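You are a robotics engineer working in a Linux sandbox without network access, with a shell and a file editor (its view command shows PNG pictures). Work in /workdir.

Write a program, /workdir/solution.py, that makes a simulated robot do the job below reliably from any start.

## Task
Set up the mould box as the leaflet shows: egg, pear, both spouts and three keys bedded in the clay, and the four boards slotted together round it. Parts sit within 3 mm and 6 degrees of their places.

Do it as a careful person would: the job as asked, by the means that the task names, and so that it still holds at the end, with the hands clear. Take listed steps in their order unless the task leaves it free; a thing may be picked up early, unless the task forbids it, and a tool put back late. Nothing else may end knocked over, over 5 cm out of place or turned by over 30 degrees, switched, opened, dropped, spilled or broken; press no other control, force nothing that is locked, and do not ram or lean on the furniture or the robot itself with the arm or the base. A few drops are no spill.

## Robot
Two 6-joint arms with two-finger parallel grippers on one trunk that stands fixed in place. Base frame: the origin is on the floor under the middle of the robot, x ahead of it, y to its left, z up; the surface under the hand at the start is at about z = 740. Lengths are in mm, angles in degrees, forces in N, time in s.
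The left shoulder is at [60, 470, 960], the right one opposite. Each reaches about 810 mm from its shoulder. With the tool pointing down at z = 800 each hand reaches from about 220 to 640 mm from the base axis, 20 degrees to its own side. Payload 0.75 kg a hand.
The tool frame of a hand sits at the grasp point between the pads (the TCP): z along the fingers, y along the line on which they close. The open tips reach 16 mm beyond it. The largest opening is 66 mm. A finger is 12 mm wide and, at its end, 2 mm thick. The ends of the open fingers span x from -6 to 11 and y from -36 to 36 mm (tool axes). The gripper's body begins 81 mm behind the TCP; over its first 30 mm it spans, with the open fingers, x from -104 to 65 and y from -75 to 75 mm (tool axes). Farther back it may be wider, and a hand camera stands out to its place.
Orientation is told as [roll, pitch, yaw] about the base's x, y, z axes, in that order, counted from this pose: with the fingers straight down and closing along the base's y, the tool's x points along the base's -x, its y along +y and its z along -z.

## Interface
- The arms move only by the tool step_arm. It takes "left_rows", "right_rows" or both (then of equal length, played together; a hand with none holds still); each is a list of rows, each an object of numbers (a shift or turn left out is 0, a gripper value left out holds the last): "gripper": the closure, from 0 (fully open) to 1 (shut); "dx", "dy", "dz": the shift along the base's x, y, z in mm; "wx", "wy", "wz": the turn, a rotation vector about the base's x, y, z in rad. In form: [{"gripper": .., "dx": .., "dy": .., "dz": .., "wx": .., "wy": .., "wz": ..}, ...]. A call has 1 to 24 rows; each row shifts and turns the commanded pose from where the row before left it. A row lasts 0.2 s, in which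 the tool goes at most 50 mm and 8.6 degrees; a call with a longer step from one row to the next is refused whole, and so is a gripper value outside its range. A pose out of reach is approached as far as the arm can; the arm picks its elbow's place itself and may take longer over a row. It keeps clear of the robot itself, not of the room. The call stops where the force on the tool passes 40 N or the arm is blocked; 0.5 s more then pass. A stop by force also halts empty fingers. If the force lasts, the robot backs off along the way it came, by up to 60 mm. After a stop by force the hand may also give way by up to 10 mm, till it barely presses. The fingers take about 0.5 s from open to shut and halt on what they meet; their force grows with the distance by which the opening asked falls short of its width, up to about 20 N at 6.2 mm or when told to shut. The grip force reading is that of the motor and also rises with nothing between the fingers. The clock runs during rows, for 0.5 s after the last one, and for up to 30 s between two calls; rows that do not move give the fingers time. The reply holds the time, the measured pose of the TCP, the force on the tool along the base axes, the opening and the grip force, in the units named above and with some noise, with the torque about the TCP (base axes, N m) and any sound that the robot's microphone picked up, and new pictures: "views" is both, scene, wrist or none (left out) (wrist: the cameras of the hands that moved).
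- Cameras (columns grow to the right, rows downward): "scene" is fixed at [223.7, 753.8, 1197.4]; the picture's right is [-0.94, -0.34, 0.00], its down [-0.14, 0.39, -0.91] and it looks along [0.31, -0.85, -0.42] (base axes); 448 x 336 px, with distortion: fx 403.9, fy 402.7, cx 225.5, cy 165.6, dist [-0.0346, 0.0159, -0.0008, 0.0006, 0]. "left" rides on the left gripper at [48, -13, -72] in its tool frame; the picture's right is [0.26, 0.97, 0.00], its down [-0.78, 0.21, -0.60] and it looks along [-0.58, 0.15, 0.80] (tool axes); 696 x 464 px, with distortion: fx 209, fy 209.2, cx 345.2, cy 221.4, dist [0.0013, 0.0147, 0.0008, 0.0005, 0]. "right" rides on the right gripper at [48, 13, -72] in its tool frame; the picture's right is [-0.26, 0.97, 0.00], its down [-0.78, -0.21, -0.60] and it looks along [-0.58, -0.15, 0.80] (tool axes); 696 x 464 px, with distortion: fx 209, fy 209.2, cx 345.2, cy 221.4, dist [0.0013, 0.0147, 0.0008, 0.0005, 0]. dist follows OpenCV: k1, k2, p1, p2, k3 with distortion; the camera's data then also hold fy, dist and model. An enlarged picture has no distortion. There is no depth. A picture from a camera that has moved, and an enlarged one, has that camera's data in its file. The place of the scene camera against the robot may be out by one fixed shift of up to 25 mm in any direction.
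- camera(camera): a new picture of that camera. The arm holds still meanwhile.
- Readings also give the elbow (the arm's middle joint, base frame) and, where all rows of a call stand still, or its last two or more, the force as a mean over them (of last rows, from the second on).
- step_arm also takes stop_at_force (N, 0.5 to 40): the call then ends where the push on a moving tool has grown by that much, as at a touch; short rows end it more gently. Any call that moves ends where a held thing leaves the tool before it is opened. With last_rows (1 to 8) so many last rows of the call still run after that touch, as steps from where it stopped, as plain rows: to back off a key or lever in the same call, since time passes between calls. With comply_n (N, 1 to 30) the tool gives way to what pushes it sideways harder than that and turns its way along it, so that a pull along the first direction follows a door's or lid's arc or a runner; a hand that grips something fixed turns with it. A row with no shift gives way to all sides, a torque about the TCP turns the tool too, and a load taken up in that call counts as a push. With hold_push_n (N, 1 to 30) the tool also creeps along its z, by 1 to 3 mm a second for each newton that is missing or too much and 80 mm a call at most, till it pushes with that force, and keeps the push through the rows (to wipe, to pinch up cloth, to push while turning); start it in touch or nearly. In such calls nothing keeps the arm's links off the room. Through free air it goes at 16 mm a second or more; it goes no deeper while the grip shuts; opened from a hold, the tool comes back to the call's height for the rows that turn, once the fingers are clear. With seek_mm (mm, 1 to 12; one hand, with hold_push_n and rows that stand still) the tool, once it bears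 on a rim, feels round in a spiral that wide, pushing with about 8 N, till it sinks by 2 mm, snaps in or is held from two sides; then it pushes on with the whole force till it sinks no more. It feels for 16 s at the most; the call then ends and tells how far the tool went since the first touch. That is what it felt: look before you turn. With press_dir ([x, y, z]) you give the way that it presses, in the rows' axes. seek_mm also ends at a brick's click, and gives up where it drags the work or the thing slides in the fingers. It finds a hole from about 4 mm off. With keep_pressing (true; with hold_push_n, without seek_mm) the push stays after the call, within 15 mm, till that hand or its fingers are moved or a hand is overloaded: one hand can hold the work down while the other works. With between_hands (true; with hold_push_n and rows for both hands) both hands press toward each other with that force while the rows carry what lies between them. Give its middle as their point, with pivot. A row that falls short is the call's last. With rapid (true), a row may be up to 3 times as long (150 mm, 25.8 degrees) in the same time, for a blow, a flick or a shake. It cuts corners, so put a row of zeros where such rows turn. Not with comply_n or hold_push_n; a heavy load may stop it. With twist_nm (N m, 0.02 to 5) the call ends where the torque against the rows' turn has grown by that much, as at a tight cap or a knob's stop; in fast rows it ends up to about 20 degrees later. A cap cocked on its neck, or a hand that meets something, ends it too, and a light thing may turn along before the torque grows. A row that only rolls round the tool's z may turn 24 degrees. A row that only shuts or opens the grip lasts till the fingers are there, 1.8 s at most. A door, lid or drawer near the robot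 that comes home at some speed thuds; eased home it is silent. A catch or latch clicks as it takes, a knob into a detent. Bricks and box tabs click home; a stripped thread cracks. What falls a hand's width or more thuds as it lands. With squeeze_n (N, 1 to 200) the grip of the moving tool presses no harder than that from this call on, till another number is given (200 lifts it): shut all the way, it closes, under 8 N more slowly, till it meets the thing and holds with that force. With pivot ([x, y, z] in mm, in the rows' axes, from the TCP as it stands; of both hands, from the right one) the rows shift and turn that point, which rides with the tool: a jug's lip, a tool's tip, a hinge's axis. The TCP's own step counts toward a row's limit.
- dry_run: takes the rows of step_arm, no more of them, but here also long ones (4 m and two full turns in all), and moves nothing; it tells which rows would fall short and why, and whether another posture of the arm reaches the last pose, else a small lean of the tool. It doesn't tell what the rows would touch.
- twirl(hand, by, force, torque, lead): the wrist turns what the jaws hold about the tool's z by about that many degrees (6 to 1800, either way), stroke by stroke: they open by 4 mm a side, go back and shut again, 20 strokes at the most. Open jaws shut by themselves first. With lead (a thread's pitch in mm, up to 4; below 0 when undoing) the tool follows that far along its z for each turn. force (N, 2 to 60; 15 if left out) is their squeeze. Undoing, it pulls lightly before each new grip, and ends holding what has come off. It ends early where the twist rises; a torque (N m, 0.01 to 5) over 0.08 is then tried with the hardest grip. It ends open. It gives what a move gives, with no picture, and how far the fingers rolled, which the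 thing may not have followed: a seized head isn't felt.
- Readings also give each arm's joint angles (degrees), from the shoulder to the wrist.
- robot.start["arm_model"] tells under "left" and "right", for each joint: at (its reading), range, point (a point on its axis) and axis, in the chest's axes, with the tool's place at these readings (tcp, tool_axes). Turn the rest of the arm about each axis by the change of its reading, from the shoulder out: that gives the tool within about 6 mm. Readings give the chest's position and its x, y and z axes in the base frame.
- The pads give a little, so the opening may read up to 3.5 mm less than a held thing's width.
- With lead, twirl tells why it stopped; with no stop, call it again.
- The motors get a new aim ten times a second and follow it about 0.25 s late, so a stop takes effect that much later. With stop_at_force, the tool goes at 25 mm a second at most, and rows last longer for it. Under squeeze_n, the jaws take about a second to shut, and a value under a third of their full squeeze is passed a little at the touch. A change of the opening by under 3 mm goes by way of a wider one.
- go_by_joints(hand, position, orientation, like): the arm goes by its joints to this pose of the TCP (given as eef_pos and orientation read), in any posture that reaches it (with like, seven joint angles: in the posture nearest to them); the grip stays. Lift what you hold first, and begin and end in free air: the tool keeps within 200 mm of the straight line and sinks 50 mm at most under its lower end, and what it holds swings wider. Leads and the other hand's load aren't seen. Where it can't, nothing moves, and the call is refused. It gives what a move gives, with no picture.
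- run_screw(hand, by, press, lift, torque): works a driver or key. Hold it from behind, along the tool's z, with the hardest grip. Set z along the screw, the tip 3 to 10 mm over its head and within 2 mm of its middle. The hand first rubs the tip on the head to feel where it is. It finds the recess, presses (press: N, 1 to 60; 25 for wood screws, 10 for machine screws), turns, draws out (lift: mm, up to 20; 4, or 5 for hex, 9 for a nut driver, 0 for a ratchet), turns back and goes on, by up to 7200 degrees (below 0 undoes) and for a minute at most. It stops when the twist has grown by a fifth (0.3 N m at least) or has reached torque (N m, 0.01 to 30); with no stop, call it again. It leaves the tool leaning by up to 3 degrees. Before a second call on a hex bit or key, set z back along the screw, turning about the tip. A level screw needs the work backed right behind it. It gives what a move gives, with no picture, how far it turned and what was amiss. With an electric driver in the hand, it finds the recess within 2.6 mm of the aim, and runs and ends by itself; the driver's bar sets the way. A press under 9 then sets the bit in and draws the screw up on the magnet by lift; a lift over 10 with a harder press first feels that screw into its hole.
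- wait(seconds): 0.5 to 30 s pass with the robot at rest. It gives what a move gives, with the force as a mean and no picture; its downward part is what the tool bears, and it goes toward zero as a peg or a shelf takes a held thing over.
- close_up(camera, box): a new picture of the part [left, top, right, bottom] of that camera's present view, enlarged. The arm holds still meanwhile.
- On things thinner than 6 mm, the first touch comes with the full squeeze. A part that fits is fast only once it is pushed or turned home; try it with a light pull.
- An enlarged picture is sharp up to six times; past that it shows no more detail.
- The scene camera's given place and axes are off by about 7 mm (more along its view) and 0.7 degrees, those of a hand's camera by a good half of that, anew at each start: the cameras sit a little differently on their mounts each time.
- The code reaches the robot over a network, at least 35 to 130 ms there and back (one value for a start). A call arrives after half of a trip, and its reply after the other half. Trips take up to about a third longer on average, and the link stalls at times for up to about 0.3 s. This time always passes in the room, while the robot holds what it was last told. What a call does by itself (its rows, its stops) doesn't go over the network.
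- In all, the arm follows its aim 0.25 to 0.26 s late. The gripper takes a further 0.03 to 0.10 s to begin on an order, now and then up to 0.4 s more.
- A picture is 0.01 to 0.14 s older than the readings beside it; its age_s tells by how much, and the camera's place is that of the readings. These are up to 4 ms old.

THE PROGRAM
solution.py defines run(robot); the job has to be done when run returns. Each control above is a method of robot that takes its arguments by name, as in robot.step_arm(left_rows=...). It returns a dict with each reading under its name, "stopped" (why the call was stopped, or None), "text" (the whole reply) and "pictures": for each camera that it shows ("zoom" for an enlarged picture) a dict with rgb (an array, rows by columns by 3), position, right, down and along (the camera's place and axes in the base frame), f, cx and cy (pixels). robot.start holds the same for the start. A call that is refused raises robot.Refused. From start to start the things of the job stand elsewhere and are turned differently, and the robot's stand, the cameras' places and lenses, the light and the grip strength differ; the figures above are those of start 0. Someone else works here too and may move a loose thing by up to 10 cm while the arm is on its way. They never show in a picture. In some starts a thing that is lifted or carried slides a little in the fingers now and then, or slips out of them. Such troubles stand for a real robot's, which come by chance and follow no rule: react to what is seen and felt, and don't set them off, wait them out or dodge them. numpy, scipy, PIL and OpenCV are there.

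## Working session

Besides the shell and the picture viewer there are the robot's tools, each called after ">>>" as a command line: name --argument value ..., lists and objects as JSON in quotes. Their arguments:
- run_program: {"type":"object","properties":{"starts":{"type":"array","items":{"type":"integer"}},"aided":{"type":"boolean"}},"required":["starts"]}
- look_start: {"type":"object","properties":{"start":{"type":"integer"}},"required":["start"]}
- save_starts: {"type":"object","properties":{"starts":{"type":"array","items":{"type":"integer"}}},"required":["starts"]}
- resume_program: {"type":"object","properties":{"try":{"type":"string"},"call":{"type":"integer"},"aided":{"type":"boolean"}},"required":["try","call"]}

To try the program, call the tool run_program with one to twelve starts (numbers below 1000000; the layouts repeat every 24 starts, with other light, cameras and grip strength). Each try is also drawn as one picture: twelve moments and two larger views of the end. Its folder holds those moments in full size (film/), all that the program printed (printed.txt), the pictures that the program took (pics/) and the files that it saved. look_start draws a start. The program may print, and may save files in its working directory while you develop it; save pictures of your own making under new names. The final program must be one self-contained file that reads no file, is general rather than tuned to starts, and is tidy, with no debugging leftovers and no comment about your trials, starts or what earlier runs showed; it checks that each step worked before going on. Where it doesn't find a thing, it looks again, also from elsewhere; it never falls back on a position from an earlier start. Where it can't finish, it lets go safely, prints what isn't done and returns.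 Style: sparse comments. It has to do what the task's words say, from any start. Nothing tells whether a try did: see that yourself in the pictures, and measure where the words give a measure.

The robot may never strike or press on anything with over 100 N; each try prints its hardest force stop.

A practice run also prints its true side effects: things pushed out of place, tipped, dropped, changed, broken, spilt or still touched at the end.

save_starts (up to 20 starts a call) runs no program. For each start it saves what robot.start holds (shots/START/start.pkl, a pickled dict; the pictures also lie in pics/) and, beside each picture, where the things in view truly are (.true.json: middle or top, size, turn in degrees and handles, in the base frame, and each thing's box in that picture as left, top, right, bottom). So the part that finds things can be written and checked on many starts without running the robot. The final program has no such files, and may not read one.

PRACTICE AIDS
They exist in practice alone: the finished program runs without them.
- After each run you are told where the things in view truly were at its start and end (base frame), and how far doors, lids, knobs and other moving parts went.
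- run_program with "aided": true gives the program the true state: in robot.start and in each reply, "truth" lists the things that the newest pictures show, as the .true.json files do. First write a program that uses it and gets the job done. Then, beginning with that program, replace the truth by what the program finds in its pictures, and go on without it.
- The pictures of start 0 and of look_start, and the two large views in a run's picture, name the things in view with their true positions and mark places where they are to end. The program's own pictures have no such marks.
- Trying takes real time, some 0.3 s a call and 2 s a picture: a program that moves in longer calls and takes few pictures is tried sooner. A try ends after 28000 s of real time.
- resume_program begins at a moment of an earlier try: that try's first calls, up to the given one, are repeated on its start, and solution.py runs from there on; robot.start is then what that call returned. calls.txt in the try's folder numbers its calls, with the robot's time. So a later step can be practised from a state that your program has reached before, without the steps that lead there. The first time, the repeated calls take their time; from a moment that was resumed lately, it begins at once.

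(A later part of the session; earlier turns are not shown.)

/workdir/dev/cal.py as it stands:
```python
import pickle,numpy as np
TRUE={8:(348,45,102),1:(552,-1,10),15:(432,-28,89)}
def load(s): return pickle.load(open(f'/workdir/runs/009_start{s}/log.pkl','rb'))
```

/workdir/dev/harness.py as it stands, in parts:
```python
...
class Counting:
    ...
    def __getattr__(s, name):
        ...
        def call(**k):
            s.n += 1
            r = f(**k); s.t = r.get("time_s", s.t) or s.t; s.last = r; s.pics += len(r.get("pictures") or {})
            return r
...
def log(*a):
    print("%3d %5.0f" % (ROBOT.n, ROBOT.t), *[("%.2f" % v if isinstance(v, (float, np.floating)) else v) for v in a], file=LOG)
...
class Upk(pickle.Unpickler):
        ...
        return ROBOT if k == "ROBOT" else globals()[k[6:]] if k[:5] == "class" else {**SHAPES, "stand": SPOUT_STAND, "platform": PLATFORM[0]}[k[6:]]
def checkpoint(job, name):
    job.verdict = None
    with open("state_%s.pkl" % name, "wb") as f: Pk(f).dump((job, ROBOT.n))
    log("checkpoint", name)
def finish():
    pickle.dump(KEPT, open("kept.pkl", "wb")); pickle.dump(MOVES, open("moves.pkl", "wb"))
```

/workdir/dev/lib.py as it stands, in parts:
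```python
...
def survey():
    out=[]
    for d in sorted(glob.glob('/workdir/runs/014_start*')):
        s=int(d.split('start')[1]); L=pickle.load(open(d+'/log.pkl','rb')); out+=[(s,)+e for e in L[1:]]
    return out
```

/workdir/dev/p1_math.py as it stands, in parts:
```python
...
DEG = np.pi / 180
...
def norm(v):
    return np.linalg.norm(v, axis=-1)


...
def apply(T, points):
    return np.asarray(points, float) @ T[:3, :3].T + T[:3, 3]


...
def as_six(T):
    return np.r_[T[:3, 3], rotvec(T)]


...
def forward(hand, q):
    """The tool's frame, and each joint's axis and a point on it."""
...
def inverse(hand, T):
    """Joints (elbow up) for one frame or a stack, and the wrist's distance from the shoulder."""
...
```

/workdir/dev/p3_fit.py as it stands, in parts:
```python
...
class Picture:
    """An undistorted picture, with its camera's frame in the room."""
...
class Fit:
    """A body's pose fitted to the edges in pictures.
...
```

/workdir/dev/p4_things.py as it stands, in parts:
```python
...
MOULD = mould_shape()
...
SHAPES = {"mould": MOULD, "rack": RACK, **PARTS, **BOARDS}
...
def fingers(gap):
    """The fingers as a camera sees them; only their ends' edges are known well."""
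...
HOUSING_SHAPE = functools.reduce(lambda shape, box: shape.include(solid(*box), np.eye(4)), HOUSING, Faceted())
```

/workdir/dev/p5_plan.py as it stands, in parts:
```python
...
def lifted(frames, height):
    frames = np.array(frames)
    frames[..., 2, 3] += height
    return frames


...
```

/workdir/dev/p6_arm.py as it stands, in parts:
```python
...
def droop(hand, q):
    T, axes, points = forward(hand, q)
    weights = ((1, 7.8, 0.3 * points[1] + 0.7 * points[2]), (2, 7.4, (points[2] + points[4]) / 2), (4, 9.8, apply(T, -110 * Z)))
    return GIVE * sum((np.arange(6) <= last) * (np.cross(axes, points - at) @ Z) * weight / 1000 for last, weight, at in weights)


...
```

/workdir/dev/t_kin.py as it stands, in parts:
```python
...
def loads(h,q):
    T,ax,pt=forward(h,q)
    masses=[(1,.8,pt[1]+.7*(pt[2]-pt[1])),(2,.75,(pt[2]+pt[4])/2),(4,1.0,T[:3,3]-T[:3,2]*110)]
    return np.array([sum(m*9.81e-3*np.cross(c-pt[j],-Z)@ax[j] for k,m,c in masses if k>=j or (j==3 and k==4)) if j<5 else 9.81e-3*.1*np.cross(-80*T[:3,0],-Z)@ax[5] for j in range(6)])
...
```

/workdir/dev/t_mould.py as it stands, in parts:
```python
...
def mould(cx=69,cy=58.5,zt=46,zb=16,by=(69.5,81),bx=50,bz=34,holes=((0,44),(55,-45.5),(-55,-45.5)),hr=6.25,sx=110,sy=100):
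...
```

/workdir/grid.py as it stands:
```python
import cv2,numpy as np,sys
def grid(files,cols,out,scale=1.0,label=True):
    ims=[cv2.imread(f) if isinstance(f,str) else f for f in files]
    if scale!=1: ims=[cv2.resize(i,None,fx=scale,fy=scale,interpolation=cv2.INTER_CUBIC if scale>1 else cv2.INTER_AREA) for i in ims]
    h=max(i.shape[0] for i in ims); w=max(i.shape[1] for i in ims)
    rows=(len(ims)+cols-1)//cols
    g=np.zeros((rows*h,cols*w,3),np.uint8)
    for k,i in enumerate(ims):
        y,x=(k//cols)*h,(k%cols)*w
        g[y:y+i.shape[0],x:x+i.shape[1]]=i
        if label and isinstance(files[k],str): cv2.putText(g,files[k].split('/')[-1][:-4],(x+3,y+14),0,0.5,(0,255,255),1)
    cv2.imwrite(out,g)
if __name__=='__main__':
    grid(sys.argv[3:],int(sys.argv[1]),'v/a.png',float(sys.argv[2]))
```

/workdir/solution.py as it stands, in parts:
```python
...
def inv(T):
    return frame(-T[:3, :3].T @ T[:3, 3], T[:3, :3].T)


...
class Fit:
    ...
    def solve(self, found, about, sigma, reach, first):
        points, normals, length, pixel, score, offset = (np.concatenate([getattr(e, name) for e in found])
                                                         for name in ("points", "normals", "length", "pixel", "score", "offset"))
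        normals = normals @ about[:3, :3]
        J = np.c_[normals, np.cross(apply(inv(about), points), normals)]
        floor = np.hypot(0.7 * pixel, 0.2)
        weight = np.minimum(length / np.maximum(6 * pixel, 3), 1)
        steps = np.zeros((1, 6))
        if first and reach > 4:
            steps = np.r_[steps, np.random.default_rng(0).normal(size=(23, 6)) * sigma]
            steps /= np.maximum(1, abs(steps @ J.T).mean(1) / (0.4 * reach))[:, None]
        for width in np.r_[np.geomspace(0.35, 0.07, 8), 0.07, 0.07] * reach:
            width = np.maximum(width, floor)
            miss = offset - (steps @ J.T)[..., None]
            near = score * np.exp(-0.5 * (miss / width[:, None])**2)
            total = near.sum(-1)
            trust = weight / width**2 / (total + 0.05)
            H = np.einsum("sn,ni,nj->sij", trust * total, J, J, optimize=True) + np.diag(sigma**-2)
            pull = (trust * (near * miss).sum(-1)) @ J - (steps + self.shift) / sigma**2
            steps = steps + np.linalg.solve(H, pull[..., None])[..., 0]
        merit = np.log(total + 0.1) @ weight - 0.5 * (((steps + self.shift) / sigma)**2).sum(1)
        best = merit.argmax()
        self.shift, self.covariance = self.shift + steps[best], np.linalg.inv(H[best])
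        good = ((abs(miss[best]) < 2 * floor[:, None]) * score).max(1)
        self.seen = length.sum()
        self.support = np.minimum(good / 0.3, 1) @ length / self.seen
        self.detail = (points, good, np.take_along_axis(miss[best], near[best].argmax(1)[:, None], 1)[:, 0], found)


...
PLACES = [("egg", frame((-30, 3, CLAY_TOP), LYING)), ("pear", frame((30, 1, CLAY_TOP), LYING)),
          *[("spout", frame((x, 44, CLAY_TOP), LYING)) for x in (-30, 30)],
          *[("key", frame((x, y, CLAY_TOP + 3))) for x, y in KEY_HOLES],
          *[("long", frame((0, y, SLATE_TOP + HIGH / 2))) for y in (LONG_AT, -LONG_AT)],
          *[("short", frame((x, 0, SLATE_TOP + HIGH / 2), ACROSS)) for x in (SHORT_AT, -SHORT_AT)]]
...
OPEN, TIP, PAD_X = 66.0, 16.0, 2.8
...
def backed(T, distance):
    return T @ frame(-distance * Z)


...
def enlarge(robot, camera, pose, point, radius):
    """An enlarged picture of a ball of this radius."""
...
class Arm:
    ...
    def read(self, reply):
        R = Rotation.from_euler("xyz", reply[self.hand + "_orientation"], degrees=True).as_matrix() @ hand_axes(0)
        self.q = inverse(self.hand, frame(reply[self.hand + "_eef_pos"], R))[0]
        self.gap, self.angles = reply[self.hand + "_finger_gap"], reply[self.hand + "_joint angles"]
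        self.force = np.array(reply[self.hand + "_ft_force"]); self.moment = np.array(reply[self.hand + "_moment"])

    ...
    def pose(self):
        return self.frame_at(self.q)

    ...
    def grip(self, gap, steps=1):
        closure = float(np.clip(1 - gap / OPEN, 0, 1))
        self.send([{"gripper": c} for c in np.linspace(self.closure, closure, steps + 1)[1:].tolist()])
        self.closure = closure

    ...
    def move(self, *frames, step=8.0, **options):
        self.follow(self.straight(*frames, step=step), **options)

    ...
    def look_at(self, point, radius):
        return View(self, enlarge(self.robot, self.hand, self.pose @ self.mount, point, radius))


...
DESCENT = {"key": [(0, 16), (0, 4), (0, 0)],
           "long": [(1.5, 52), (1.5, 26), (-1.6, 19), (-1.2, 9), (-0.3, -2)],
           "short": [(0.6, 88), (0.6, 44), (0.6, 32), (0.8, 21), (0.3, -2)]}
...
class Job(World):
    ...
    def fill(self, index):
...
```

View /workdir/v/a.png

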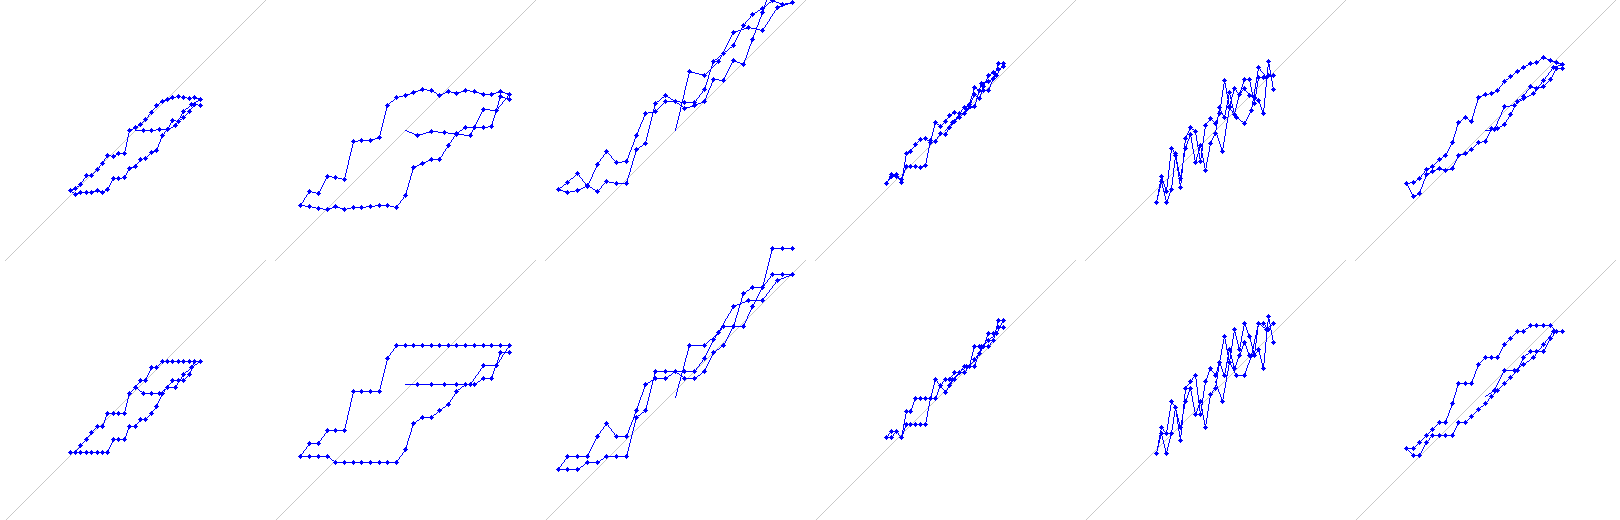

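```bash
cd /workdir; cat > dev/build.py <<'E'
import sys,os,base64,pickle,zlib
PARTS='p1_math p2a_colour p2_shapes p3_fit p4_things p5_plan p6_arm p7_find p8_world p9_job'.split()
s=''.join(open(f'/workdir/dev/{p}.py').read() for p in PARTS)
args=[a for a in sys.argv[1:] if ':' not in a]; res=[a for a in sys.argv[1:] if ':' in a]
if args:
    s+=open('/workdir/dev/harness.py').read()
    if res:
        d,k=res[0].split(':'); d='/workdir/runs/'+d; n=int(d.split('start')[1].split('_')[0])
        if os.path.exists(d+'/lenses.pkl'): L=open(d+'/lenses.pkl','rb').read()
        else:
            P=pickle.load(open(f'/workdir/shots/{n}/start.pkl','rb'))['pictures']
            L=pickle.dumps({c:{**p,'rgb':0*p['rgb']} for c,p in P.items()})
        enc=lambda b: repr(base64.b64encode(zlib.compress(b)))
        s+=f"STATE = {enc(open(f'{d}/state_{k}.pkl','rb').read())}\nLENSES = {enc(L)}\n"
        print([l.split()[0] for l in open(d+'/log.txt') if l.split()[2:]==['checkpoint',k]])
    s+=''.join(open(f'/workdir/dev/{p}.py').read() for p in args)
else:
    s=''.join(l for l in s.splitlines(True) if 'self.detail' not in l)
compile(s,'solution.py','exec'); open('/workdir/solution.py','w').write(s); print(len(s.splitlines()),'lines')
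E
cat >> dev/harness.py <<'E'
STATE = None
def begin(robot):
    global ROBOT
    import base64, zlib
    ROBOT = Counting(robot)
    if STATE:
        ROBOT.start = {"pictures": pickle.loads(zlib.decompress(base64.b64decode(LENSES)))}
        job, ROBOT.n = Upk(io.BytesIO(zlib.decompress(base64.b64decode(STATE)))).load()
    else:
        job = Job(ROBOT)
    pickle.dump({c: {**p, "rgb": 0 * p["rgb"]} for c, p in ROBOT.start["pictures"].items()}, open("lenses.pkl", "wb"))
    return job
E
cat > dev/x_spout.py <<'E'


def run(robot):
    job = begin(robot)
    def snap(tag, arm):
        P = job.mould.pose @ PLACES[index][1]
        d = enlarge(ROBOT, "scene", job.scene, P[:3, 3], 35); cv2.imwrite("s%03d_%s_scene.png" % (ROBOT.n, tag), np.uint8(d["rgb"])[..., ::-1])
        v = arm.look_at(P[:3, 3], 30); cv2.imwrite("s%03d_%s_hand.png" % (ROBOT.n, tag), np.uint8(v.rgb)[..., ::-1])
        log(tag, inv(job.mould.pose)[:3] @ arm.pose[:, 3], arm.gap, arm.force)
    def release(arm):
        thing = arm.held
        snap("down", arm)
        thing.pose, arm.held = arm.pose @ inv(arm.grasp), None
        g = arm.gap
        if index == 2:
            arm.grip(g - 1, 2); snap("loose", arm)
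            arm.grip(g + 8, 12)
        else:
            arm.grip(g + 8, 2)
        snap("open", arm)
        arm.move(backed(arm.pose, 12), step=3, hold=0)
        arm.move(backed(arm.target, 45), step=12, gap=OPEN)
        ROBOT.wait(seconds=5)
        snap("away", arm)
    job.release = release
    DESCENT["spout"] = [(0, 14), (0, 0)]
    _lower = job.lower
    job.lower = lambda arm, stages: _lower(arm, stages) or True
    try:
        for index in (2, 3):
            checkpoint(job, index)
            job.fill(index)
    finally:
        finish()
E
python3 dev/build.py 017_start15:2 x_spout
```

```text
['127']
1718 lines
```

>>> resume_program --try "017_start15" --call 127

```text
start 15: the program crashed; ended at 227 s after 0 calls; force stops 0; side effects: none; picture: runs/020_start15/film.png
truly, at the start (base frame, mm): mould board middle [432.0, -28.0, 763.0], turned 89.0 degrees; clay egg middle [404.0, -392.0, 759.0], turned -27.0 degrees; pouring spout middle [465.0, -297.0, 774.0], turned -79.0 degrees; clay pear middle [677.0, -341.0, 757.0], turned -175.0 degrees; pouring spout middle [485.0, -405.0, 774.0], turned -79.0 degrees; mould key middle [653.0, -155.0, 753.0], turned -47.0 degrees; mould key middle [556.0, -183.0, 753.0], turned -166.0 degrees; mould key middle [641.0, -443.0, 753.0], turned -102.0 degrees; long board middle [390.0, 223.0, 788.0], turned -94.0 degrees; short board middle [436.0, 220.0, 788.0], turned -94.0 degrees; long board middle [482.0, 217.0, 788.0], turned -94.0 degrees; short board middle [528.0, 214.0, 788.0], turned -94.0 degrees; model rest middle [456.0, -324.0, 755.0], turned -79.0 degrees; key block middle [605.0, -285.0, 748.0], turned -90.0 degrees; board rack middle [459.0, 219.0, 754.0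], turned -94.0 degrees
truly, at the end (base frame, mm): mould board middle [432.0, -28.0, 763.0], turned 89.0 degrees; clay egg middle [429.0, -58.0, 786.0], turned 87.0 degrees; pouring spout middle [465.0, -297.0, 774.0], turned -79.0 degrees; clay pear middle [432.0, 2.0, 786.0], turned 90.0 degrees; pouring spout middle [485.0, -405.0, 774.0], turned -79.0 degrees; mould key middle [653.0, -155.0, 753.0], turned -47.0 degrees; mould key middle [556.0, -183.0, 753.0], turned -166.0 degrees; mould key middle [641.0, -443.0, 753.0], turned -102.0 degrees; long board middle [390.0, 223.0, 788.0], turned -94.0 degrees; short board middle [436.0, 220.0, 788.0], turned -94.0 degrees; long board middle [482.0, 217.0, 788.0], turned -94.0 degrees; short board middle [528.0, 214.0, 788.0], turned -94.0 degrees; board rack middle [459.0, 219.0, 754.0], turned -94.0 degrees; model rest middle [456.0, -324.0, 755.0], turned -79.0 degrees; key block middle [605.0, -285.0, 748.0], turned -90.0 degrees
Traceback (most recent call last):
  File "solution.py", line 1715, in run
    checkpoint(job, index)
    ~~~~~~~~~~^^^^^^^^^^^^
  File "solution.py", line 1667, in checkpoint
    with open("state_%s.pkl" % name, "wb") as f: Pk(f).dump((job, ROBOT.n))
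                                                 ~~~~~~~~~~^^^^^^^^^^^^^^^^
AttributeError: Can't get local object 'run.<locals>.release'
```

```bash
cd /workdir; sed -i 's/job.release = release/Job.release = staticmethod(release)/; s/_lower = job.lower/_lower = Job.lower/; s/job.lower = lambda arm, stages: _lower(arm, stages) or True/Job.lower = lambda self, arm, stages: _lower(self, arm, stages) or True/' dev/x_spout.py; python3 dev/build.py 017_start15:2 x_spout
```

```text
['127']
1718 lines
```

>>> resume_program --try "017_start15" --call 127

```text
start 15: the program ran to its end; ended at 340 s after 78 calls; force stops 0; side effects: none; picture: runs/021_start15/film.png
truly, at the start (base frame, mm): mould board middle [432.0, -28.0, 763.0], turned 89.0 degrees; clay egg middle [404.0, -392.0, 759.0], turned -27.0 degrees; pouring spout middle [465.0, -297.0, 774.0], turned -79.0 degrees; clay pear middle [677.0, -341.0, 757.0], turned -175.0 degrees; pouring spout middle [485.0, -405.0, 774.0], turned -79.0 degrees; mould key middle [653.0, -155.0, 753.0], turned -47.0 degrees; mould key middle [556.0, -183.0, 753.0], turned -166.0 degrees; mould key middle [641.0, -443.0, 753.0], turned -102.0 degrees; long board middle [390.0, 223.0, 788.0], turned -94.0 degrees; short board middle [436.0, 220.0, 788.0], turned -94.0 degrees; long board middle [482.0, 217.0, 788.0], turned -94.0 degrees; short board middle [528.0, 214.0, 788.0], turned -94.0 degrees; model rest middle [456.0, -324.0, 755.0], turned -79.0 degrees; key block middle [605.0, -285.0, 748.0], turned -90.0 degrees; board rack middle [459.0, 219.0, 754.0], turned -94.0 degrees
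truly, at the end (base frame, mm): mould board middle [432.0, -28.0, 763.0], turned 89.0 degrees; clay egg middle [429.0, -58.0, 786.0], turned 87.0 degrees; pouring spout middle [377.0, -57.0, 783.0], turned 89.0 degrees; clay pear middle [432.0, 2.0, 786.0], turned 90.0 degrees; pouring spout middle [386.0, 3.0, 785.0], turned 89.0 degrees; mould key middle [653.0, -155.0, 753.0], turned -47.0 degrees; mould key middle [556.0, -183.0, 753.0], turned -166.0 degrees; mould key middle [641.0, -443.0, 753.0], turned -102.0 degrees; long board middle [390.0, 223.0, 788.0], turned -94.0 degrees; short board middle [436.0, 220.0, 788.0], turned -94.0 degrees; long board middle [482.0, 217.0, 788.0], turned -94.0 degrees; short board middle [528.0, 214.0, 788.0], turned -94.0 degrees; board rack middle [459.0, 219.0, 754.0], turned -94.0 degrees; model rest middle [454.0, -328.0, 755.0], turned -80.0 degrees; key block middle [605.0, -285.0, 748.0], turned -90.0 degrees
```

```bash
cd /workdir; D=runs/021_start15; grep -v mould $D/log.txt | cut -c1-220; python3 grid.py 7 0.42 $D/s*_hand.png $D/s*_scene.png
```

```text
127     0 checkpoint 2
127     0 === plan 2 spout right cost 1.93 1 at [ 468.9 -291.3  788.5] lean 4 to -90 camx -169
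130   235 part spout 1.00 115.85 [ 465.5 -292.1  777. ] 10.68 -0.37
130   235 refit spout [ 465.5 -292.1  777. ]
133   242 arrive True [-2.6 -0.2 -2.4] [ 0.8 -0.  -0.5] way [-1.  1.  1. -1. -1.  1.] trim [-0.15, -0.12, -0.35, 0.09, 0.02, 0.0]
137   248 held spout 1 0.86 94.28 gap 21.30 at [ 3.7  0.3 11.3] axis [-1.0, -0.012, -0.0] shift [-0.2  0.3 -1.4  0.  -0.   0.7] one [-0.  0.  0.] 0.18
137   248 delivery 2.09 station 0 raised 6.00 at [381.5 -53.4 797.3] lean 2 to -90 camx 0
142   256 held spout 2 0.93 176.09 gap 21.30 at [ 4.6 -1.3 12. ] axis [-1.0, 0.004, -0.018] shift [ 0.9 -1.6  0.7 -0.5 -1.  -0.9] one [ 0.2 -0.   0.5] 0.69
146   266 arrive False [-2.3 -1.7 -2.7] [0.8 2.  0.4] [-0.6 -0.8  0.6] [ 0.7 -0.  -0.2] way [ 1.  1.  1. -1. -1.  1.] trim [-0.14, 0.11, -0.63, 0.18, 0.54, -0.16]
148   266 held spout 2 0.92 165.31 gap 21.30 at [ 4.9 -1.3 12.1] axis [-1.0, -0.003, -0.023] shift [ 0.3  0.   0.1 -0.  -0.3  0.4] one [ 0.3 -0.1  0.7] 0.59
149   268 lower True miss (array([ 1. ,  0. , -0.6]), np.float64(0.609502728805087)) [0.1 0.2 3.3] F [-1.3 -2.4  7.5]
151   268 down [-30.2  48.   63.1] 21.30 [-1.3 -2.4  7.5]
154   269 loose [-30.5  47.9  63.2] 22.00 [-3.3 -4.9  5.6]
157   273 open [-30.6  47.5  63.3] 28.10 [-0.4 -3.6  8.1]
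162   282 away [-26.5  50.2 120.5] 65.70 [ 0.1 -0.2 -2.7]
165   282 set spout False 0.28 off [-1.8  0.1 -4.5] turn 1.2 2
165   282 checkpoint 3
165   282 === plan 3 spout right cost 2.69 1 at [ 489.5 -399.6  788. ] lean 4 to -92 camx -170
168   291 part spout 1.00 115.90 [ 484.3 -402.5  777.1] 10.54 -0.39
168   291 refit spout [ 484.3 -402.5  777.1]
171   297 arrive True [-2.2 -1.  -2.4] [0.  0.6 1.3] way [-1.  1.  1. -1. -1.  1.] trim [0.02, -0.13, -0.35, 0.15, 0.08, 0.15]
175   303 held spout 1 0.86 92.37 gap 21.30 at [ 3.6  0.2 11.9] axis [-1.0, -0.002, -0.008] shift [ 0.1  0.2 -0.6  0.  -0.6  0.4] one [-0.  0.  0.] 0.20
175   303 delivery 2.20 station 0 raised 6.00 at [382.1   5.7 797.9] lean 2 to 76 camx -0
180   312 held spout 2 0.95 174.86 gap 21.30 at [ 4.2 -1.2 12.5] axis [-1.0, -0.006, -0.012] shift [ 0.6 -1.4  0.6 -0.3 -0.2  0.2] one [ 0.3 -0.1  0.6] 0.29
184   321 arrive False [-2.3 -1.  -3.4] [-0.8  1.5  2.2] [ 0.6 -1.  -1.1] [1.1 0.6 0.3] way [ 1.  1.  1.  1. -1. -1.] trim [-0.13, -0.05, -0.33, -0.01, 0.29, 0.17]
186   321 held spout 2 0.87 166.60 gap 21.30 at [ 4.2 -1.6 12.9] axis [-1.0, -0.017, -0.003] shift [ 0.  -0.4  0.4 -0.1  0.5  0.6] one [ 0.6 -0.3  1.1] 1.50
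189   328 arrive True [-0.9 -0.5  0.2] [ 1.1 -0.3  1.6] [ 0.2  0.5 -0.5] way [ 1.  1.  1.  1. -1. -1.] trim [-0.01, 0.16, -0.39, -0.17, 0.07, 0.11]
191   328 held spout 2 0.87 171.44 gap 21.30 at [ 4.  -1.4 13.3] axis [-1.0, -0.023, 0.007] shift [-0.2  0.2  0.4 -0.   0.6  0.3] one [ 0.7 -0.3  1.3] 1.69
192   330 lower True miss (array([ 0.2,  0.5, -0.8]), np.float64(0.7256383728848342)) [0.5 0.2 2.9] F [-1.8 -1.   5.8]
194   330 down [27.9 47.  63.3] 21.30 [-1.8 -1.   5.8]
197   331 open [27.8 46.9 63.4] 29.30 [-4.3 -4.6  5.5]
202   340 away [ 24.6  45.2 119.4] 66.10 [-0.1  0.4 -1.7]
205   340 set spout True 0.91 off [-0.1  2.2 -0.2] turn 0.9 2
```

View /workdir/v/a.png

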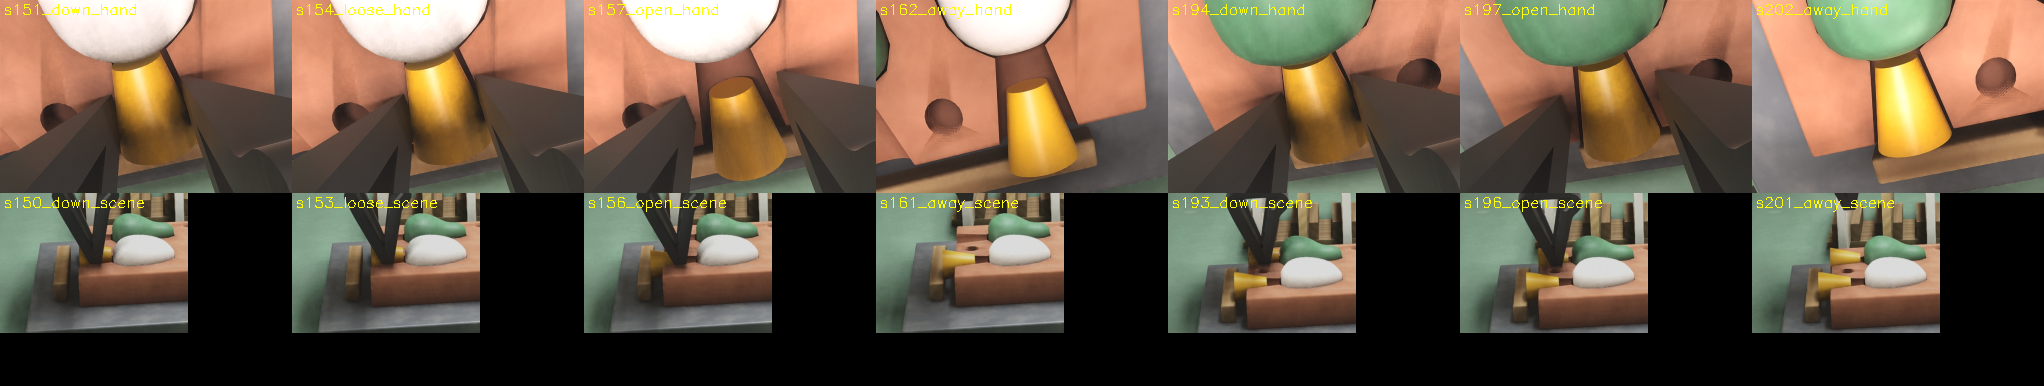

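```bash
cd /workdir/dev; cat >> lib.py <<'E'
def kept(*dirs):
    for d in dirs:
        for what,kind,n,vs,pose,mould,things in pickle.load(open(f'/workdir/runs/{d}/kept.pkl','rb')):
            views=[]
            for png,focal,centre,P,cast,gap,tool,arms in vs:
                v=Picture(dict(rgb=cv2.imdecode(png,1),f=focal[0],fy=focal[1],cx=centre[0],cy=centre[1]),P,cast)
                v.tool=tool; v.gap=gap
                v.blockers=[(fingers(gap),tool)] if gap is not None else [(s,T) for T,g in arms for s in (fingers(g),HOUSING_SHAPE)]
                views.append(v)
            yield d,what,kind,n,views,pose,mould,things
E
cat > t_prof2.py <<'E'
from lib import *
D=list(kept('017_start15','017_start7','021_start15'))
ims=[]
for kind in PARTS:
    sh=PARTS[kind]; im=np.full((420,800,3),255,np.uint8); S=13; P=lambda z,r:(int(400+z*S),int(380-r*S))
    for a,b in zip(sh.profile,sh.profile[1:]): cv2.line(im,P(*a),P(*b),(0,0,0))
    for d,what,k,n,views,pose,mould,things in D:
        if k!=kind or len(views)<2 or views[0].focal[0]<300: continue
        bl=[(MOULD,lifted(mould,-0.5))]+[(SHAPES[kk],pp) for kk,pp,pl in things if norm(pp[:3,3]-pose[:3,3])>8]
        f=Fit(views,sh,pose,[2,2,2,.1,.1,1e-3],4,bl)
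        pts,good,miss,found=f.detail
        nr=np.concatenate([e.normals for e in found]); which=np.concatenate([np.full(e.count,i) for i,e in enumerate(found)])
        L=apply(inv(f.pose),pts+miss[:,None]*nr)
        for p,w,m in zip(L,which,miss):
            if abs(m)<2: cv2.circle(im,P(p[2],norm(p[:2])),1,(255,0,0) if w==0 else (0,0,255),-1)
        ref=views[0].tool if what=='held' else mould
        print(kind,d,what,n,'%.2f'%f.support,apply(inv(ref),f.pose[:3,3]),ref[:3,:3].T@f.pose[:3,2],[round(float(np.median(miss[which==i])),2) for i in range(len(found))])
    ims.append(im)
grid(ims,2,'../v/a.png')
E
python3 t_prof2.py
```

```text
egg 017_start15 held 85 0.84 [ 8.7   0.31 11.95] [-0.95  0.03 -0.32] [-0.07, 0.19]
egg 017_start15 set 97 0.83 [-29.68   2.25  47.99] [ 0.02  1.   -0.03] [0.14, -0.03]
egg 017_start7 held 67 0.78 [-2.23 -0.18 13.35] [ 0.99 -0.06  0.09] [0.03, 0.38]
egg 017_start7 set 78 0.89 [-29.46   2.75  48.39] [-0.01  1.   -0.05] [0.14, -0.22]
pear 017_start15 held 114 0.72 [12.72  0.1  15.33] [-0.93  0.   -0.37] [0.08, 0.17]
pear 017_start15 set 127 0.93 [30.19  0.89 47.91] [ 0.    1.   -0.06] [0.1, -0.09]
pear 017_start7 held 93 0.58 [-11.9    0.23  11.95] [ 0.99  0.01 -0.13] [0.12, 0.06]
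pear 017_start7 set 104 0.78 [30.72  0.41 47.42] [-0.02  1.   -0.05] [0.1, -0.24]
spout 017_start15 held 142 0.91 [ 3.92  0.21 12.98] [-1.   -0.   -0.02] [0.04, 0.07]
spout 017_start15 set 155 0.28 [-30.51  45.11  43.46] [-0.03  1.   -0.04] [-0.07, 0.04]
spout 017_start15 held 170 0.89 [ 3.56  0.33 11.54] [-1.   -0.02 -0.05] [0.09, 0.16]
spout 017_start15 set 181 0.34 [27.84 43.36 42.34] [-0.03  1.    0.03] [-0.02, 0.14]
spout 017_start7 held 118 0.79 [ 2.09 -0.04 13.83] [-1.   -0.01  0.07] [0.18, -0.02]
spout 017_start7 set 131 0.87 [-31.57  54.88  43.63] [0.02 1.   0.03] [0.21, -0.31]
spout 017_start7 held 144 0.82 [ 2.69  0.08 13.61] [-1.   -0.01 -0.02] [0.2, 0.07]
spout 021_start15 held 142 0.94 [ 4.05  0.23 11.86] [-1.    0.   -0.02] [0.06, 0.0]
spout 021_start15 set 165 0.25 [-31.06  43.23  42.23] [-0.01  1.    0.02] [-0.07, 0.09]
spout 021_start15 held 180 0.96 [ 3.51  0.08 12.55] [-1.   -0.01 -0.01] [0.1, 0.13]
spout 021_start15 set 205 0.95 [30.13 45.47 46.93] [-0.    1.    0.02] [0.15, -0.14]
key 017_start15 held 196 0.85 [ 2.48 -0.25 11.37] [ 0.29  0.01 -0.96] [0.07, 0.21]
key 017_start15 set 222 0.96 [ 54.26 -44.53  52.22] [-0.15  0.05  0.99] [0.08, 0.12]
key 017_start15 held 235 0.99 [ 2.33 -0.02 14.06] [ 0.52  0.14 -0.84] [-0.0]
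key 017_start15 held 246 0.87 [ 1.89 -0.07 15.08] [ 0.56  0.11 -0.82] [-0.01]
key 017_start15 held 254 0.97 [ 1.76 -0.17 15.46] [ 0.55  0.11 -0.83] [-0.02]
key 017_start15 set 268 0.85 [-54.8  -44.09  52.74] [ 0.11 -0.03  0.99] [0.06, -0.08]
key 017_start15 held 289 0.94 [-2.3   0.16 15.48] [ 0.03 -0.05 -1.  ] [0.01, 0.29]
key 017_start15 held 312 0.91 [-1.95  0.4  15.39] [-0.03 -0.08 -1.  ] [0.03, 0.23]
key 017_start15 set 335 0.90 [ 1.71 41.87 52.08] [-0.2  -0.05  0.98] [0.18, 0.17]
```

View /workdir/v/a.png

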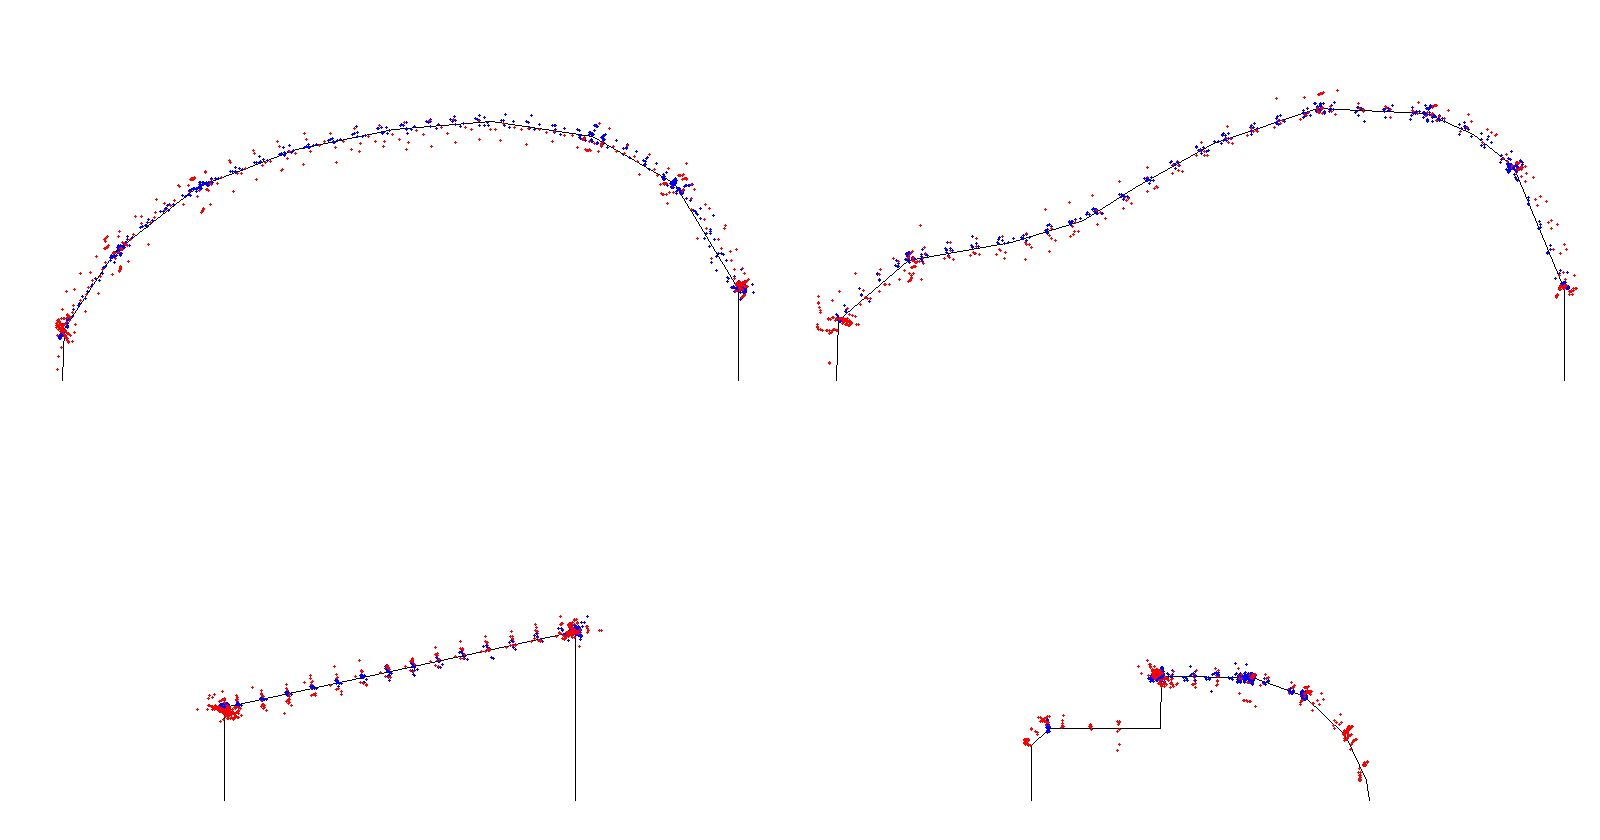

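```bash
cd /workdir/dev; cat > t_tool.py <<'E'
from lib import *
for d in ('017_start15','017_start7'):
    for what,kind,n,vs,pose,mould,things in pickle.load(open(f'/workdir/runs/{d}/kept.pkl','rb')):
        png,focal,centre,P,cast,gap,tool,arms=vs[0]
        T=min((a[0] for a in arms),key=lambda T:norm(T[:3,3]-tool[:3,3]))
        D=inv(tool)@T
        if n<270 or n>340 and n<360: print(d[4:],what,kind,n,round(focal[0]),as_six(D)/[1,1,1,DEG,DEG,DEG],'world',T[:3,3]-tool[:3,3],T[:3,3].round())
E
python3 t_tool.py
```

```text
start15 held egg 80 583 [ 0.49  0.74 -0.11 -0.01 -0.01 -0.07] world [-0.88 -0.   -0.15] [ 406. -379.  805.]
start15 held egg 85 583 [-0.75  1.64 -0.46  0.06  0.02  0.01] world [-0.88 -1.62  0.31] [413. -56. 819.]
start15 held egg 90 209 [-0.48  1.55 -0.4   0.03 -0.03  0.02] world [-0.63 -1.53  0.29] [414. -55. 815.]
start15 set egg 97 726 [-0.89  1.6   0.01 -0.02  0.02  0.  ] world [-0.89 -1.58 -0.21] [395. -55. 857.]
start15 held pear 108 550 [-0.8  -0.14 -0.55 -0.03  0.03 -0.03] world [-0.12 -0.86  0.45] [ 672. -352.  797.]
start15 held pear 114 550 [-0.85  1.49 -0.25  0.01 -0.03 -0.02] world [-0.89 -1.48 -0.09] [409.   5. 821.]
start15 held pear 120 209 [-1.02  1.72 -0.3   0.08  0.05 -0.01] world [-1.09 -1.69 -0.19] [410.   4. 814.]
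start15 set pear 127 676 [-0.71  1.64 -0.38  0.03 -0.03  0.  ] world [-0.83 -1.62  0.02] [383.   2. 854.]
start15 held spout 137 746 [ 0.39  0.15  0.06 -0.02 -0.03  0.01] world [-0.41  0.08 -0.07] [ 470. -291.  822.]
start15 held spout 142 746 [-0.64  1.36  0.17  0.04  0.01 -0.08] world [-0.64 -1.36 -0.12] [379. -53. 821.]
start15 held spout 148 209 [-1.02  1.43  0.2  -0.01  0.01 -0.04] world [-1.04 -1.42 -0.16] [382. -54. 816.]
start15 set spout 155 909 [-0.83  1.57 -0.15 -0.03 -0.07  0.02] world [-0.86 -1.55  0.23] [380. -50. 862.]
start15 held spout 165 746 [ 0.16 -0.09 -0.17 -0.11 -0.02 -0.03] world [-0.15 -0.11  0.18] [ 491. -404.  820.]
start15 held spout 170 746 [-0.44  1.61 -0.22  0.   -0.01 -0.07] world [-0.41 -1.63  0.03] [379.   6. 822.]
start15 held spout 174 209 [-0.72  1.3  -0.25  0.05  0.02 -0.05] world [-0.71 -1.33  0.05] [382.   3. 816.]
start15 set spout 181 973 [-0.93  1.44 -0.14  0.02  0.04 -0.04] world [-0.9  -1.47 -0.09] [386.  -5. 865.]
start15 held key 192 915 [-0.97  0.65 -0.54  0.04  0.08 -0.04] world [ 0.19 -1.27  0.08] [ 551. -187.  791.]
start15 held key 196 915 [-1.05  0.49 -0.46 -0.02  0.06 -0.02] world [-0.03 -1.24 -0.04] [469.  24. 819.]
start15 held key 202 209 [-1.04  0.61 -0.11  0.04  0.06 -0.01] world [ 0.12 -1.18 -0.27] [473.  23. 819.]
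start15 held key 208 209 [-1.15  0.88 -0.32  0.05 -0.01  0.02] world [ 0.31 -1.44 -0.08] [469.  21. 811.]
start15 held key 214 209 [-1.21  0.32 -0.21  0.02  0.03 -0.03] world [-0.19 -1.24 -0.16] [471.  22. 816.]
start15 set key 222 1035 [-1.04  0.79 -0.39  0.06  0.04 -0.07] world [ 0.27 -1.34  0.05] [466.   3. 853.]
start15 held key 231 915 [-0.99  1.04 -0.59  0.02  0.02 -0.06] world [-0.09 -1.55  0.04] [ 645. -158.  795.]
start15 held key 235 915 [-1.1   0.61 -0.15  0.    0.07 -0.06] world [ 0.5  -1.08 -0.42] [468. -88. 821.]
start15 held key 241 209 [-1.14  0.47 -0.43  0.04  0.04 -0.02] world [ 0.37 -1.24 -0.17] [471. -90. 817.]
start15 held key 246 915 [-1.12  0.26 -0.5   0.02  0.06 -0.02] world [ 0.16 -1.24 -0.14] [473. -89. 820.]
start15 held key 249 209 [-1.41  0.23 -0.58 -0.02  0.07  0.01] world [ 0.14 -1.52 -0.24] [471. -90. 817.]
start15 held key 254 915 [-1.18  0.17 -0.74  0.08  0.01  0.01] world [ 0.05 -1.4   0.02] [472. -89. 820.]
start15 held key 260 209 [-1.18  0.23 -0.48  0.04  0.01 -0.05] world [ 0.16 -1.26 -0.21] [472. -90. 820.]
start15 set key 268 1081 [-0.63  0.26 -0.48  0.07  0.25 -0.01] world [ 0.18 -0.8   0.1 ] [ 467. -123.  849.]
start15 held long 346 209 [-0.06 -1.8  -0.3   0.07 -0.05  0.04] world [ 1.82 -0.01  0.21] [389. 230. 854.]
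start15 held long 349 209 [ 0.52 -2.04  0.19  0.04 -0.06  0.03] world [ 2.03 -0.57 -0.08] [363. -18. 886.]
start15 held long 355 209 [-0.13 -1.79 -0.28  0.03 -0.09 -0.01] world [1.79 0.16 0.25] [368. -18. 882.]
start15 held long 359 209 [ 0.08 -1.49 -0.13  0.08 -0.07  0.01] world [ 1.49 -0.08  0.14] [370. -16. 885.]
start7 held egg 61 609 [ 0.99 -1.    0.1  -0.04  0.12  0.01] world [-0.05  1.41  0.08] [ 635. -321.  799.]
start7 held egg 67 609 [ 1.53 -1.97 -0.76  0.11  0.25  0.01] world [1.55 1.93 0.83] [469. -79. 820.]
start7 held egg 71 209 [ 1.15 -1.49 -0.22 -0.03  0.1   0.04] world [1.23 1.4  0.35] [469. -78. 817.]
start7 set egg 78 789 [ 0.83 -1.42 -0.01 -0.04  0.09  0.02] world [0.86 1.39 0.11] [461. -78. 861.]
start7 held pear 88 573 [-0.4  -0.07 -0.15 -0.01  0.05  0.03] world [0.42 0.11 0.08] [ 360. -244.  803.]
start7 held pear 93 573 [ 0.82 -1.45 -0.1   0.04  0.17 -0.03] world [0.84 1.44 0.06] [ 476. -140.  822.]
start7 held pear 97 209 [ 0.84 -1.53 -0.27 -0.04  0.16 -0.04] world [0.87 1.53 0.19] [ 480. -137.  818.]
start7 set pear 104 808 [ 0.86 -1.57  0.22  0.03  0.11 -0.02] world [ 0.83  1.57 -0.3 ] [ 487. -140.  863.]
start7 held spout 114 776 [ 0.08 -0.05  0.15 -0.04  0.04  0.  ] world [-0.06 -0.06 -0.16] [ 444. -454.  821.]
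start7 held spout 118 776 [-0.13  0.36 -0.41 -0.12 -0.05  0.02] world [0.1  0.28 0.47] [509. -83. 823.]
start7 held spout 124 209 [ 0.05 -0.11 -0.18 -0.05  0.08 -0.07] world [-0.06 -0.14  0.15] [508. -80. 821.]
start7 set spout 131 962 [ 0.02  0.    0.13 -0.06  0.07 -0.02] world [-0.01  0.02 -0.13] [502. -92. 857.]
start7 held spout 140 776 [-0.12 -0.24 -0.27 -0.01 -0.02  0.03] world [ 0.13 -0.25  0.25] [ 442. -345.  821.]
start7 held spout 144 776 [-0.04 -0.16 -0.1   0.02  0.08  0.02] world [ 0.04 -0.17  0.1 ] [ 512. -141.  823.]
start7 held spout 149 209 [-0.08  0.02 -0.28 -0.04  0.06 -0.02] world [0.09 0.01 0.28] [ 510. -138.  817.]
```

```bash
cd /workdir/dev; cat > an_lag.py <<'E'
from lib import *
rows=[]
for d in sys.argv[1:]:
    M=pickle.load(open(f'../runs/{d}/moves.pkl','rb'))
    for k,m in enumerate(M):
        n,hand,aim,q,goal,way,trim,F,Mo=m[:9]
        qc=inverse(hand,aim)[0]
        same=k and np.allclose(M[k-1][4],goal) or k+1<len(M) and np.allclose(M[k+1][4],goal)
        far=k and (M[k-1][1]!=hand or norm(forward(hand,M[k-1][4])[0][:3,3]-forward(hand,goal)[0][:3,3])>70)
        if abs(F[2])<4.5: rows.append(np.r_[0 if same else 1 if far else 2,way,(q-qc-droop(hand,goal))/DEG,droop(hand,goal)/DEG])
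R=np.array(rows)
for t,name in enumerate(('arrive','travel','other')):
    r=R[R[:,0]==t]; print(name,len(r))
    for j in range(6):
        A=np.c_[-r[:,1+j],np.ones(len(r))]; x=np.linalg.lstsq(A,r[:,7+j],rcond=None)[0]
        print('  j',j,'stick %.2f bias %.2f rms %.2f  mean way %.2f droop %.2f'%(*x,(r[:,7+j]-A@x).std(),r[:,1+j].mean(),r[:,13+j].mean()))
E
python3 an_lag.py 017_start15 017_start7 021_start15
```

```text
arrive 115
  j 0 stick 0.23 bias 0.06 rms 0.18  mean way 0.65 droop 0.00
  j 1 stick 0.41 bias -0.41 rms 0.20  mean way 1.00 droop 1.15
  j 2 stick 0.45 bias 0.50 rms 0.42  mean way 0.84 droop 0.57
  j 3 stick 0.08 bias 0.02 rms 0.22  mean way 0.03 droop 0.00
  j 4 stick 0.45 bias -0.64 rms 0.35  mean way -0.97 droop 0.04
  j 5 stick 0.32 bias -0.01 rms 0.30  mean way -0.04 droop 0.00
travel 76
  j 0 stick 0.24 bias 0.03 rms 0.16  mean way 0.05 droop 0.00
  j 1 stick 0.64 bias -0.05 rms 0.26  mean way 0.12 droop 0.84
  j 2 stick 0.37 bias 0.11 rms 0.43  mean way 0.34 droop 0.59
  j 3 stick 0.09 bias -0.01 rms 0.17  mean way 0.04 droop 0.00
  j 4 stick -0.03 bias -0.02 rms 0.30  mean way -0.34 droop 0.05
  j 5 stick 0.30 bias -0.05 rms 0.24  mean way 0.03 droop 0.00
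other 106
  j 0 stick 0.25 bias 0.06 rms 0.19  mean way -0.00 droop 0.00
  j 1 stick 0.79 bias 0.00 rms 0.24  mean way -0.04 droop 1.06
  j 2 stick 0.46 bias 0.34 rms 0.46  mean way -0.05 droop 0.56
  j 3 stick 0.12 bias 0.00 rms 0.26  mean way -0.09 droop -0.00
  j 4 stick 0.12 bias -0.17 rms 0.39  mean way 0.05 droop 0.05
  j 5 stick 0.25 bias -0.06 rms 0.32  mean way 0.15 droop 0.00
```

```bash
cd /workdir/dev; cat t_plan.py; cat > lay2.py <<'E'
from lib import *
import json
for i in range(24):
    T=json.load(open(f'/workdir/shots/{i}/pics/000_scene.true.json')) if os.path.exists(f'/workdir/shots/{i}/pics/000_scene.true.json') else None
    if i==0: print(str(T)[:600])
E
python3 lay2.py; cat cal.py; cat lay.py
```

```text
from lib import *
from lay import layout
NAME={'mould board':'mould','clay egg':'egg','clay pear':'pear','pouring spout':'spout','mould key':'key','long board':'long','short board':'short','board rack':'rack'}
def things(i):
    out=[]
    for t in layout(i):
        k=NAME.get(t['name']); c=t['centre']; a=t['yaw']*DEG
        if k in('mould','rack'): out.append(Thing(k,flat(*c[:2],a)))
        elif k in BOARDS: out.append(Thing(k,frame(c,rot(Z*a))))
        elif k=='key': out.append(Thing(k,resting(c,a+np.pi/2,0 if t['tilt']>45 else np.pi/2)))
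        elif k: out.append(Thing(k,resting(c,a+np.pi/2,0 if k=='spout' else RESTS[k][0][1])))
    return out
if __name__=='__main__':
  for i in range(24):
    t0=time.time(); W=things(i); M=next(t for t in W if t.kind=='mould'); o=[]
    for kind,P in PLACES:
        goal=M.pose@P; best=None; pl={h:rate_grasps(h,kind,goal,[t.body for t in W if t.place is not None or t.kind!=kind]+[PLATFORM],True)[0] for h in HANDS}
        for t in W:
            if t.kind==kind and t.place is None:
                pk={h:rate_grasps(h,kind,t.pose,[u.body for u in W if u is not t]+[PLATFORM],False)[0] for h in HANDS}
                c=min((pk[h]+pl[h]).min() for h in HANDS); key=(c,min(p.min() for p in pk.values()))
                if best is None or key<best[0]: best=(key,t)
        if best is None: o.append('    --     '); continue
        f=lambda v:'%2.0f'%min(v,99) if np.isfinite(v) else ' X'
        o.append('%s[%s,%s]'%(f(best[0][0]),f(best[0][1]),f(min(p.min() for p in pl.values())))); best[1].pose=goal; best[1].place=1
    print('%2d'%i,' '.join(o),'%.0fs'%(time.time()-t0),flush=True)
{'time_s': 0.0, 'things': [{'name': 'mould board', 'centre': [495.0, 1.0, 763.0], 'size': [220.0, 200.0, 46.0], 'yaw': -93.0, 'tilt': 0, 'foot_top_z': [740.0, 786.0], 'box': [161, 176, 280, 242]}, {'name': 'clay egg', 'centre': [489.0, -422.0, 759.0], 'size': [40.0, 52.0, 40.0], 'yaw': -75.0, 'tilt': 17, 'foot_top_z': [730.0, 787.0], 'box': [263, 134, 280, 146]}, {'name': 'pouring spout', 'centre': [395.0, -245.0, 774.0], 'size': [26.0, 27.0, 26.0], 'yaw': -82.0, 'tilt': 0, 'foot_top_z': [761.0, 787.0], 'box': [285, 156, 296, 166]}, {'name': 'clay pear', 'centre': [681.0, -148.0, 757.0], 'size
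import pickle,numpy as np
TRUE={8:(348,45,102),1:(552,-1,10),15:(432,-28,89)}
def load(s): return pickle.load(open(f'/workdir/runs/009_start{s}/log.pkl','rb'))
import json,numpy as np
def layout(i):
    seen={}
    for c in ('scene','left','right'):
        for t in json.load(open(f'/workdir/shots/{i}/pics/000_{c}.true.json'))['things']: seen[(t['name'],tuple(t['centre']))]=t
    return list(seen.values())
```

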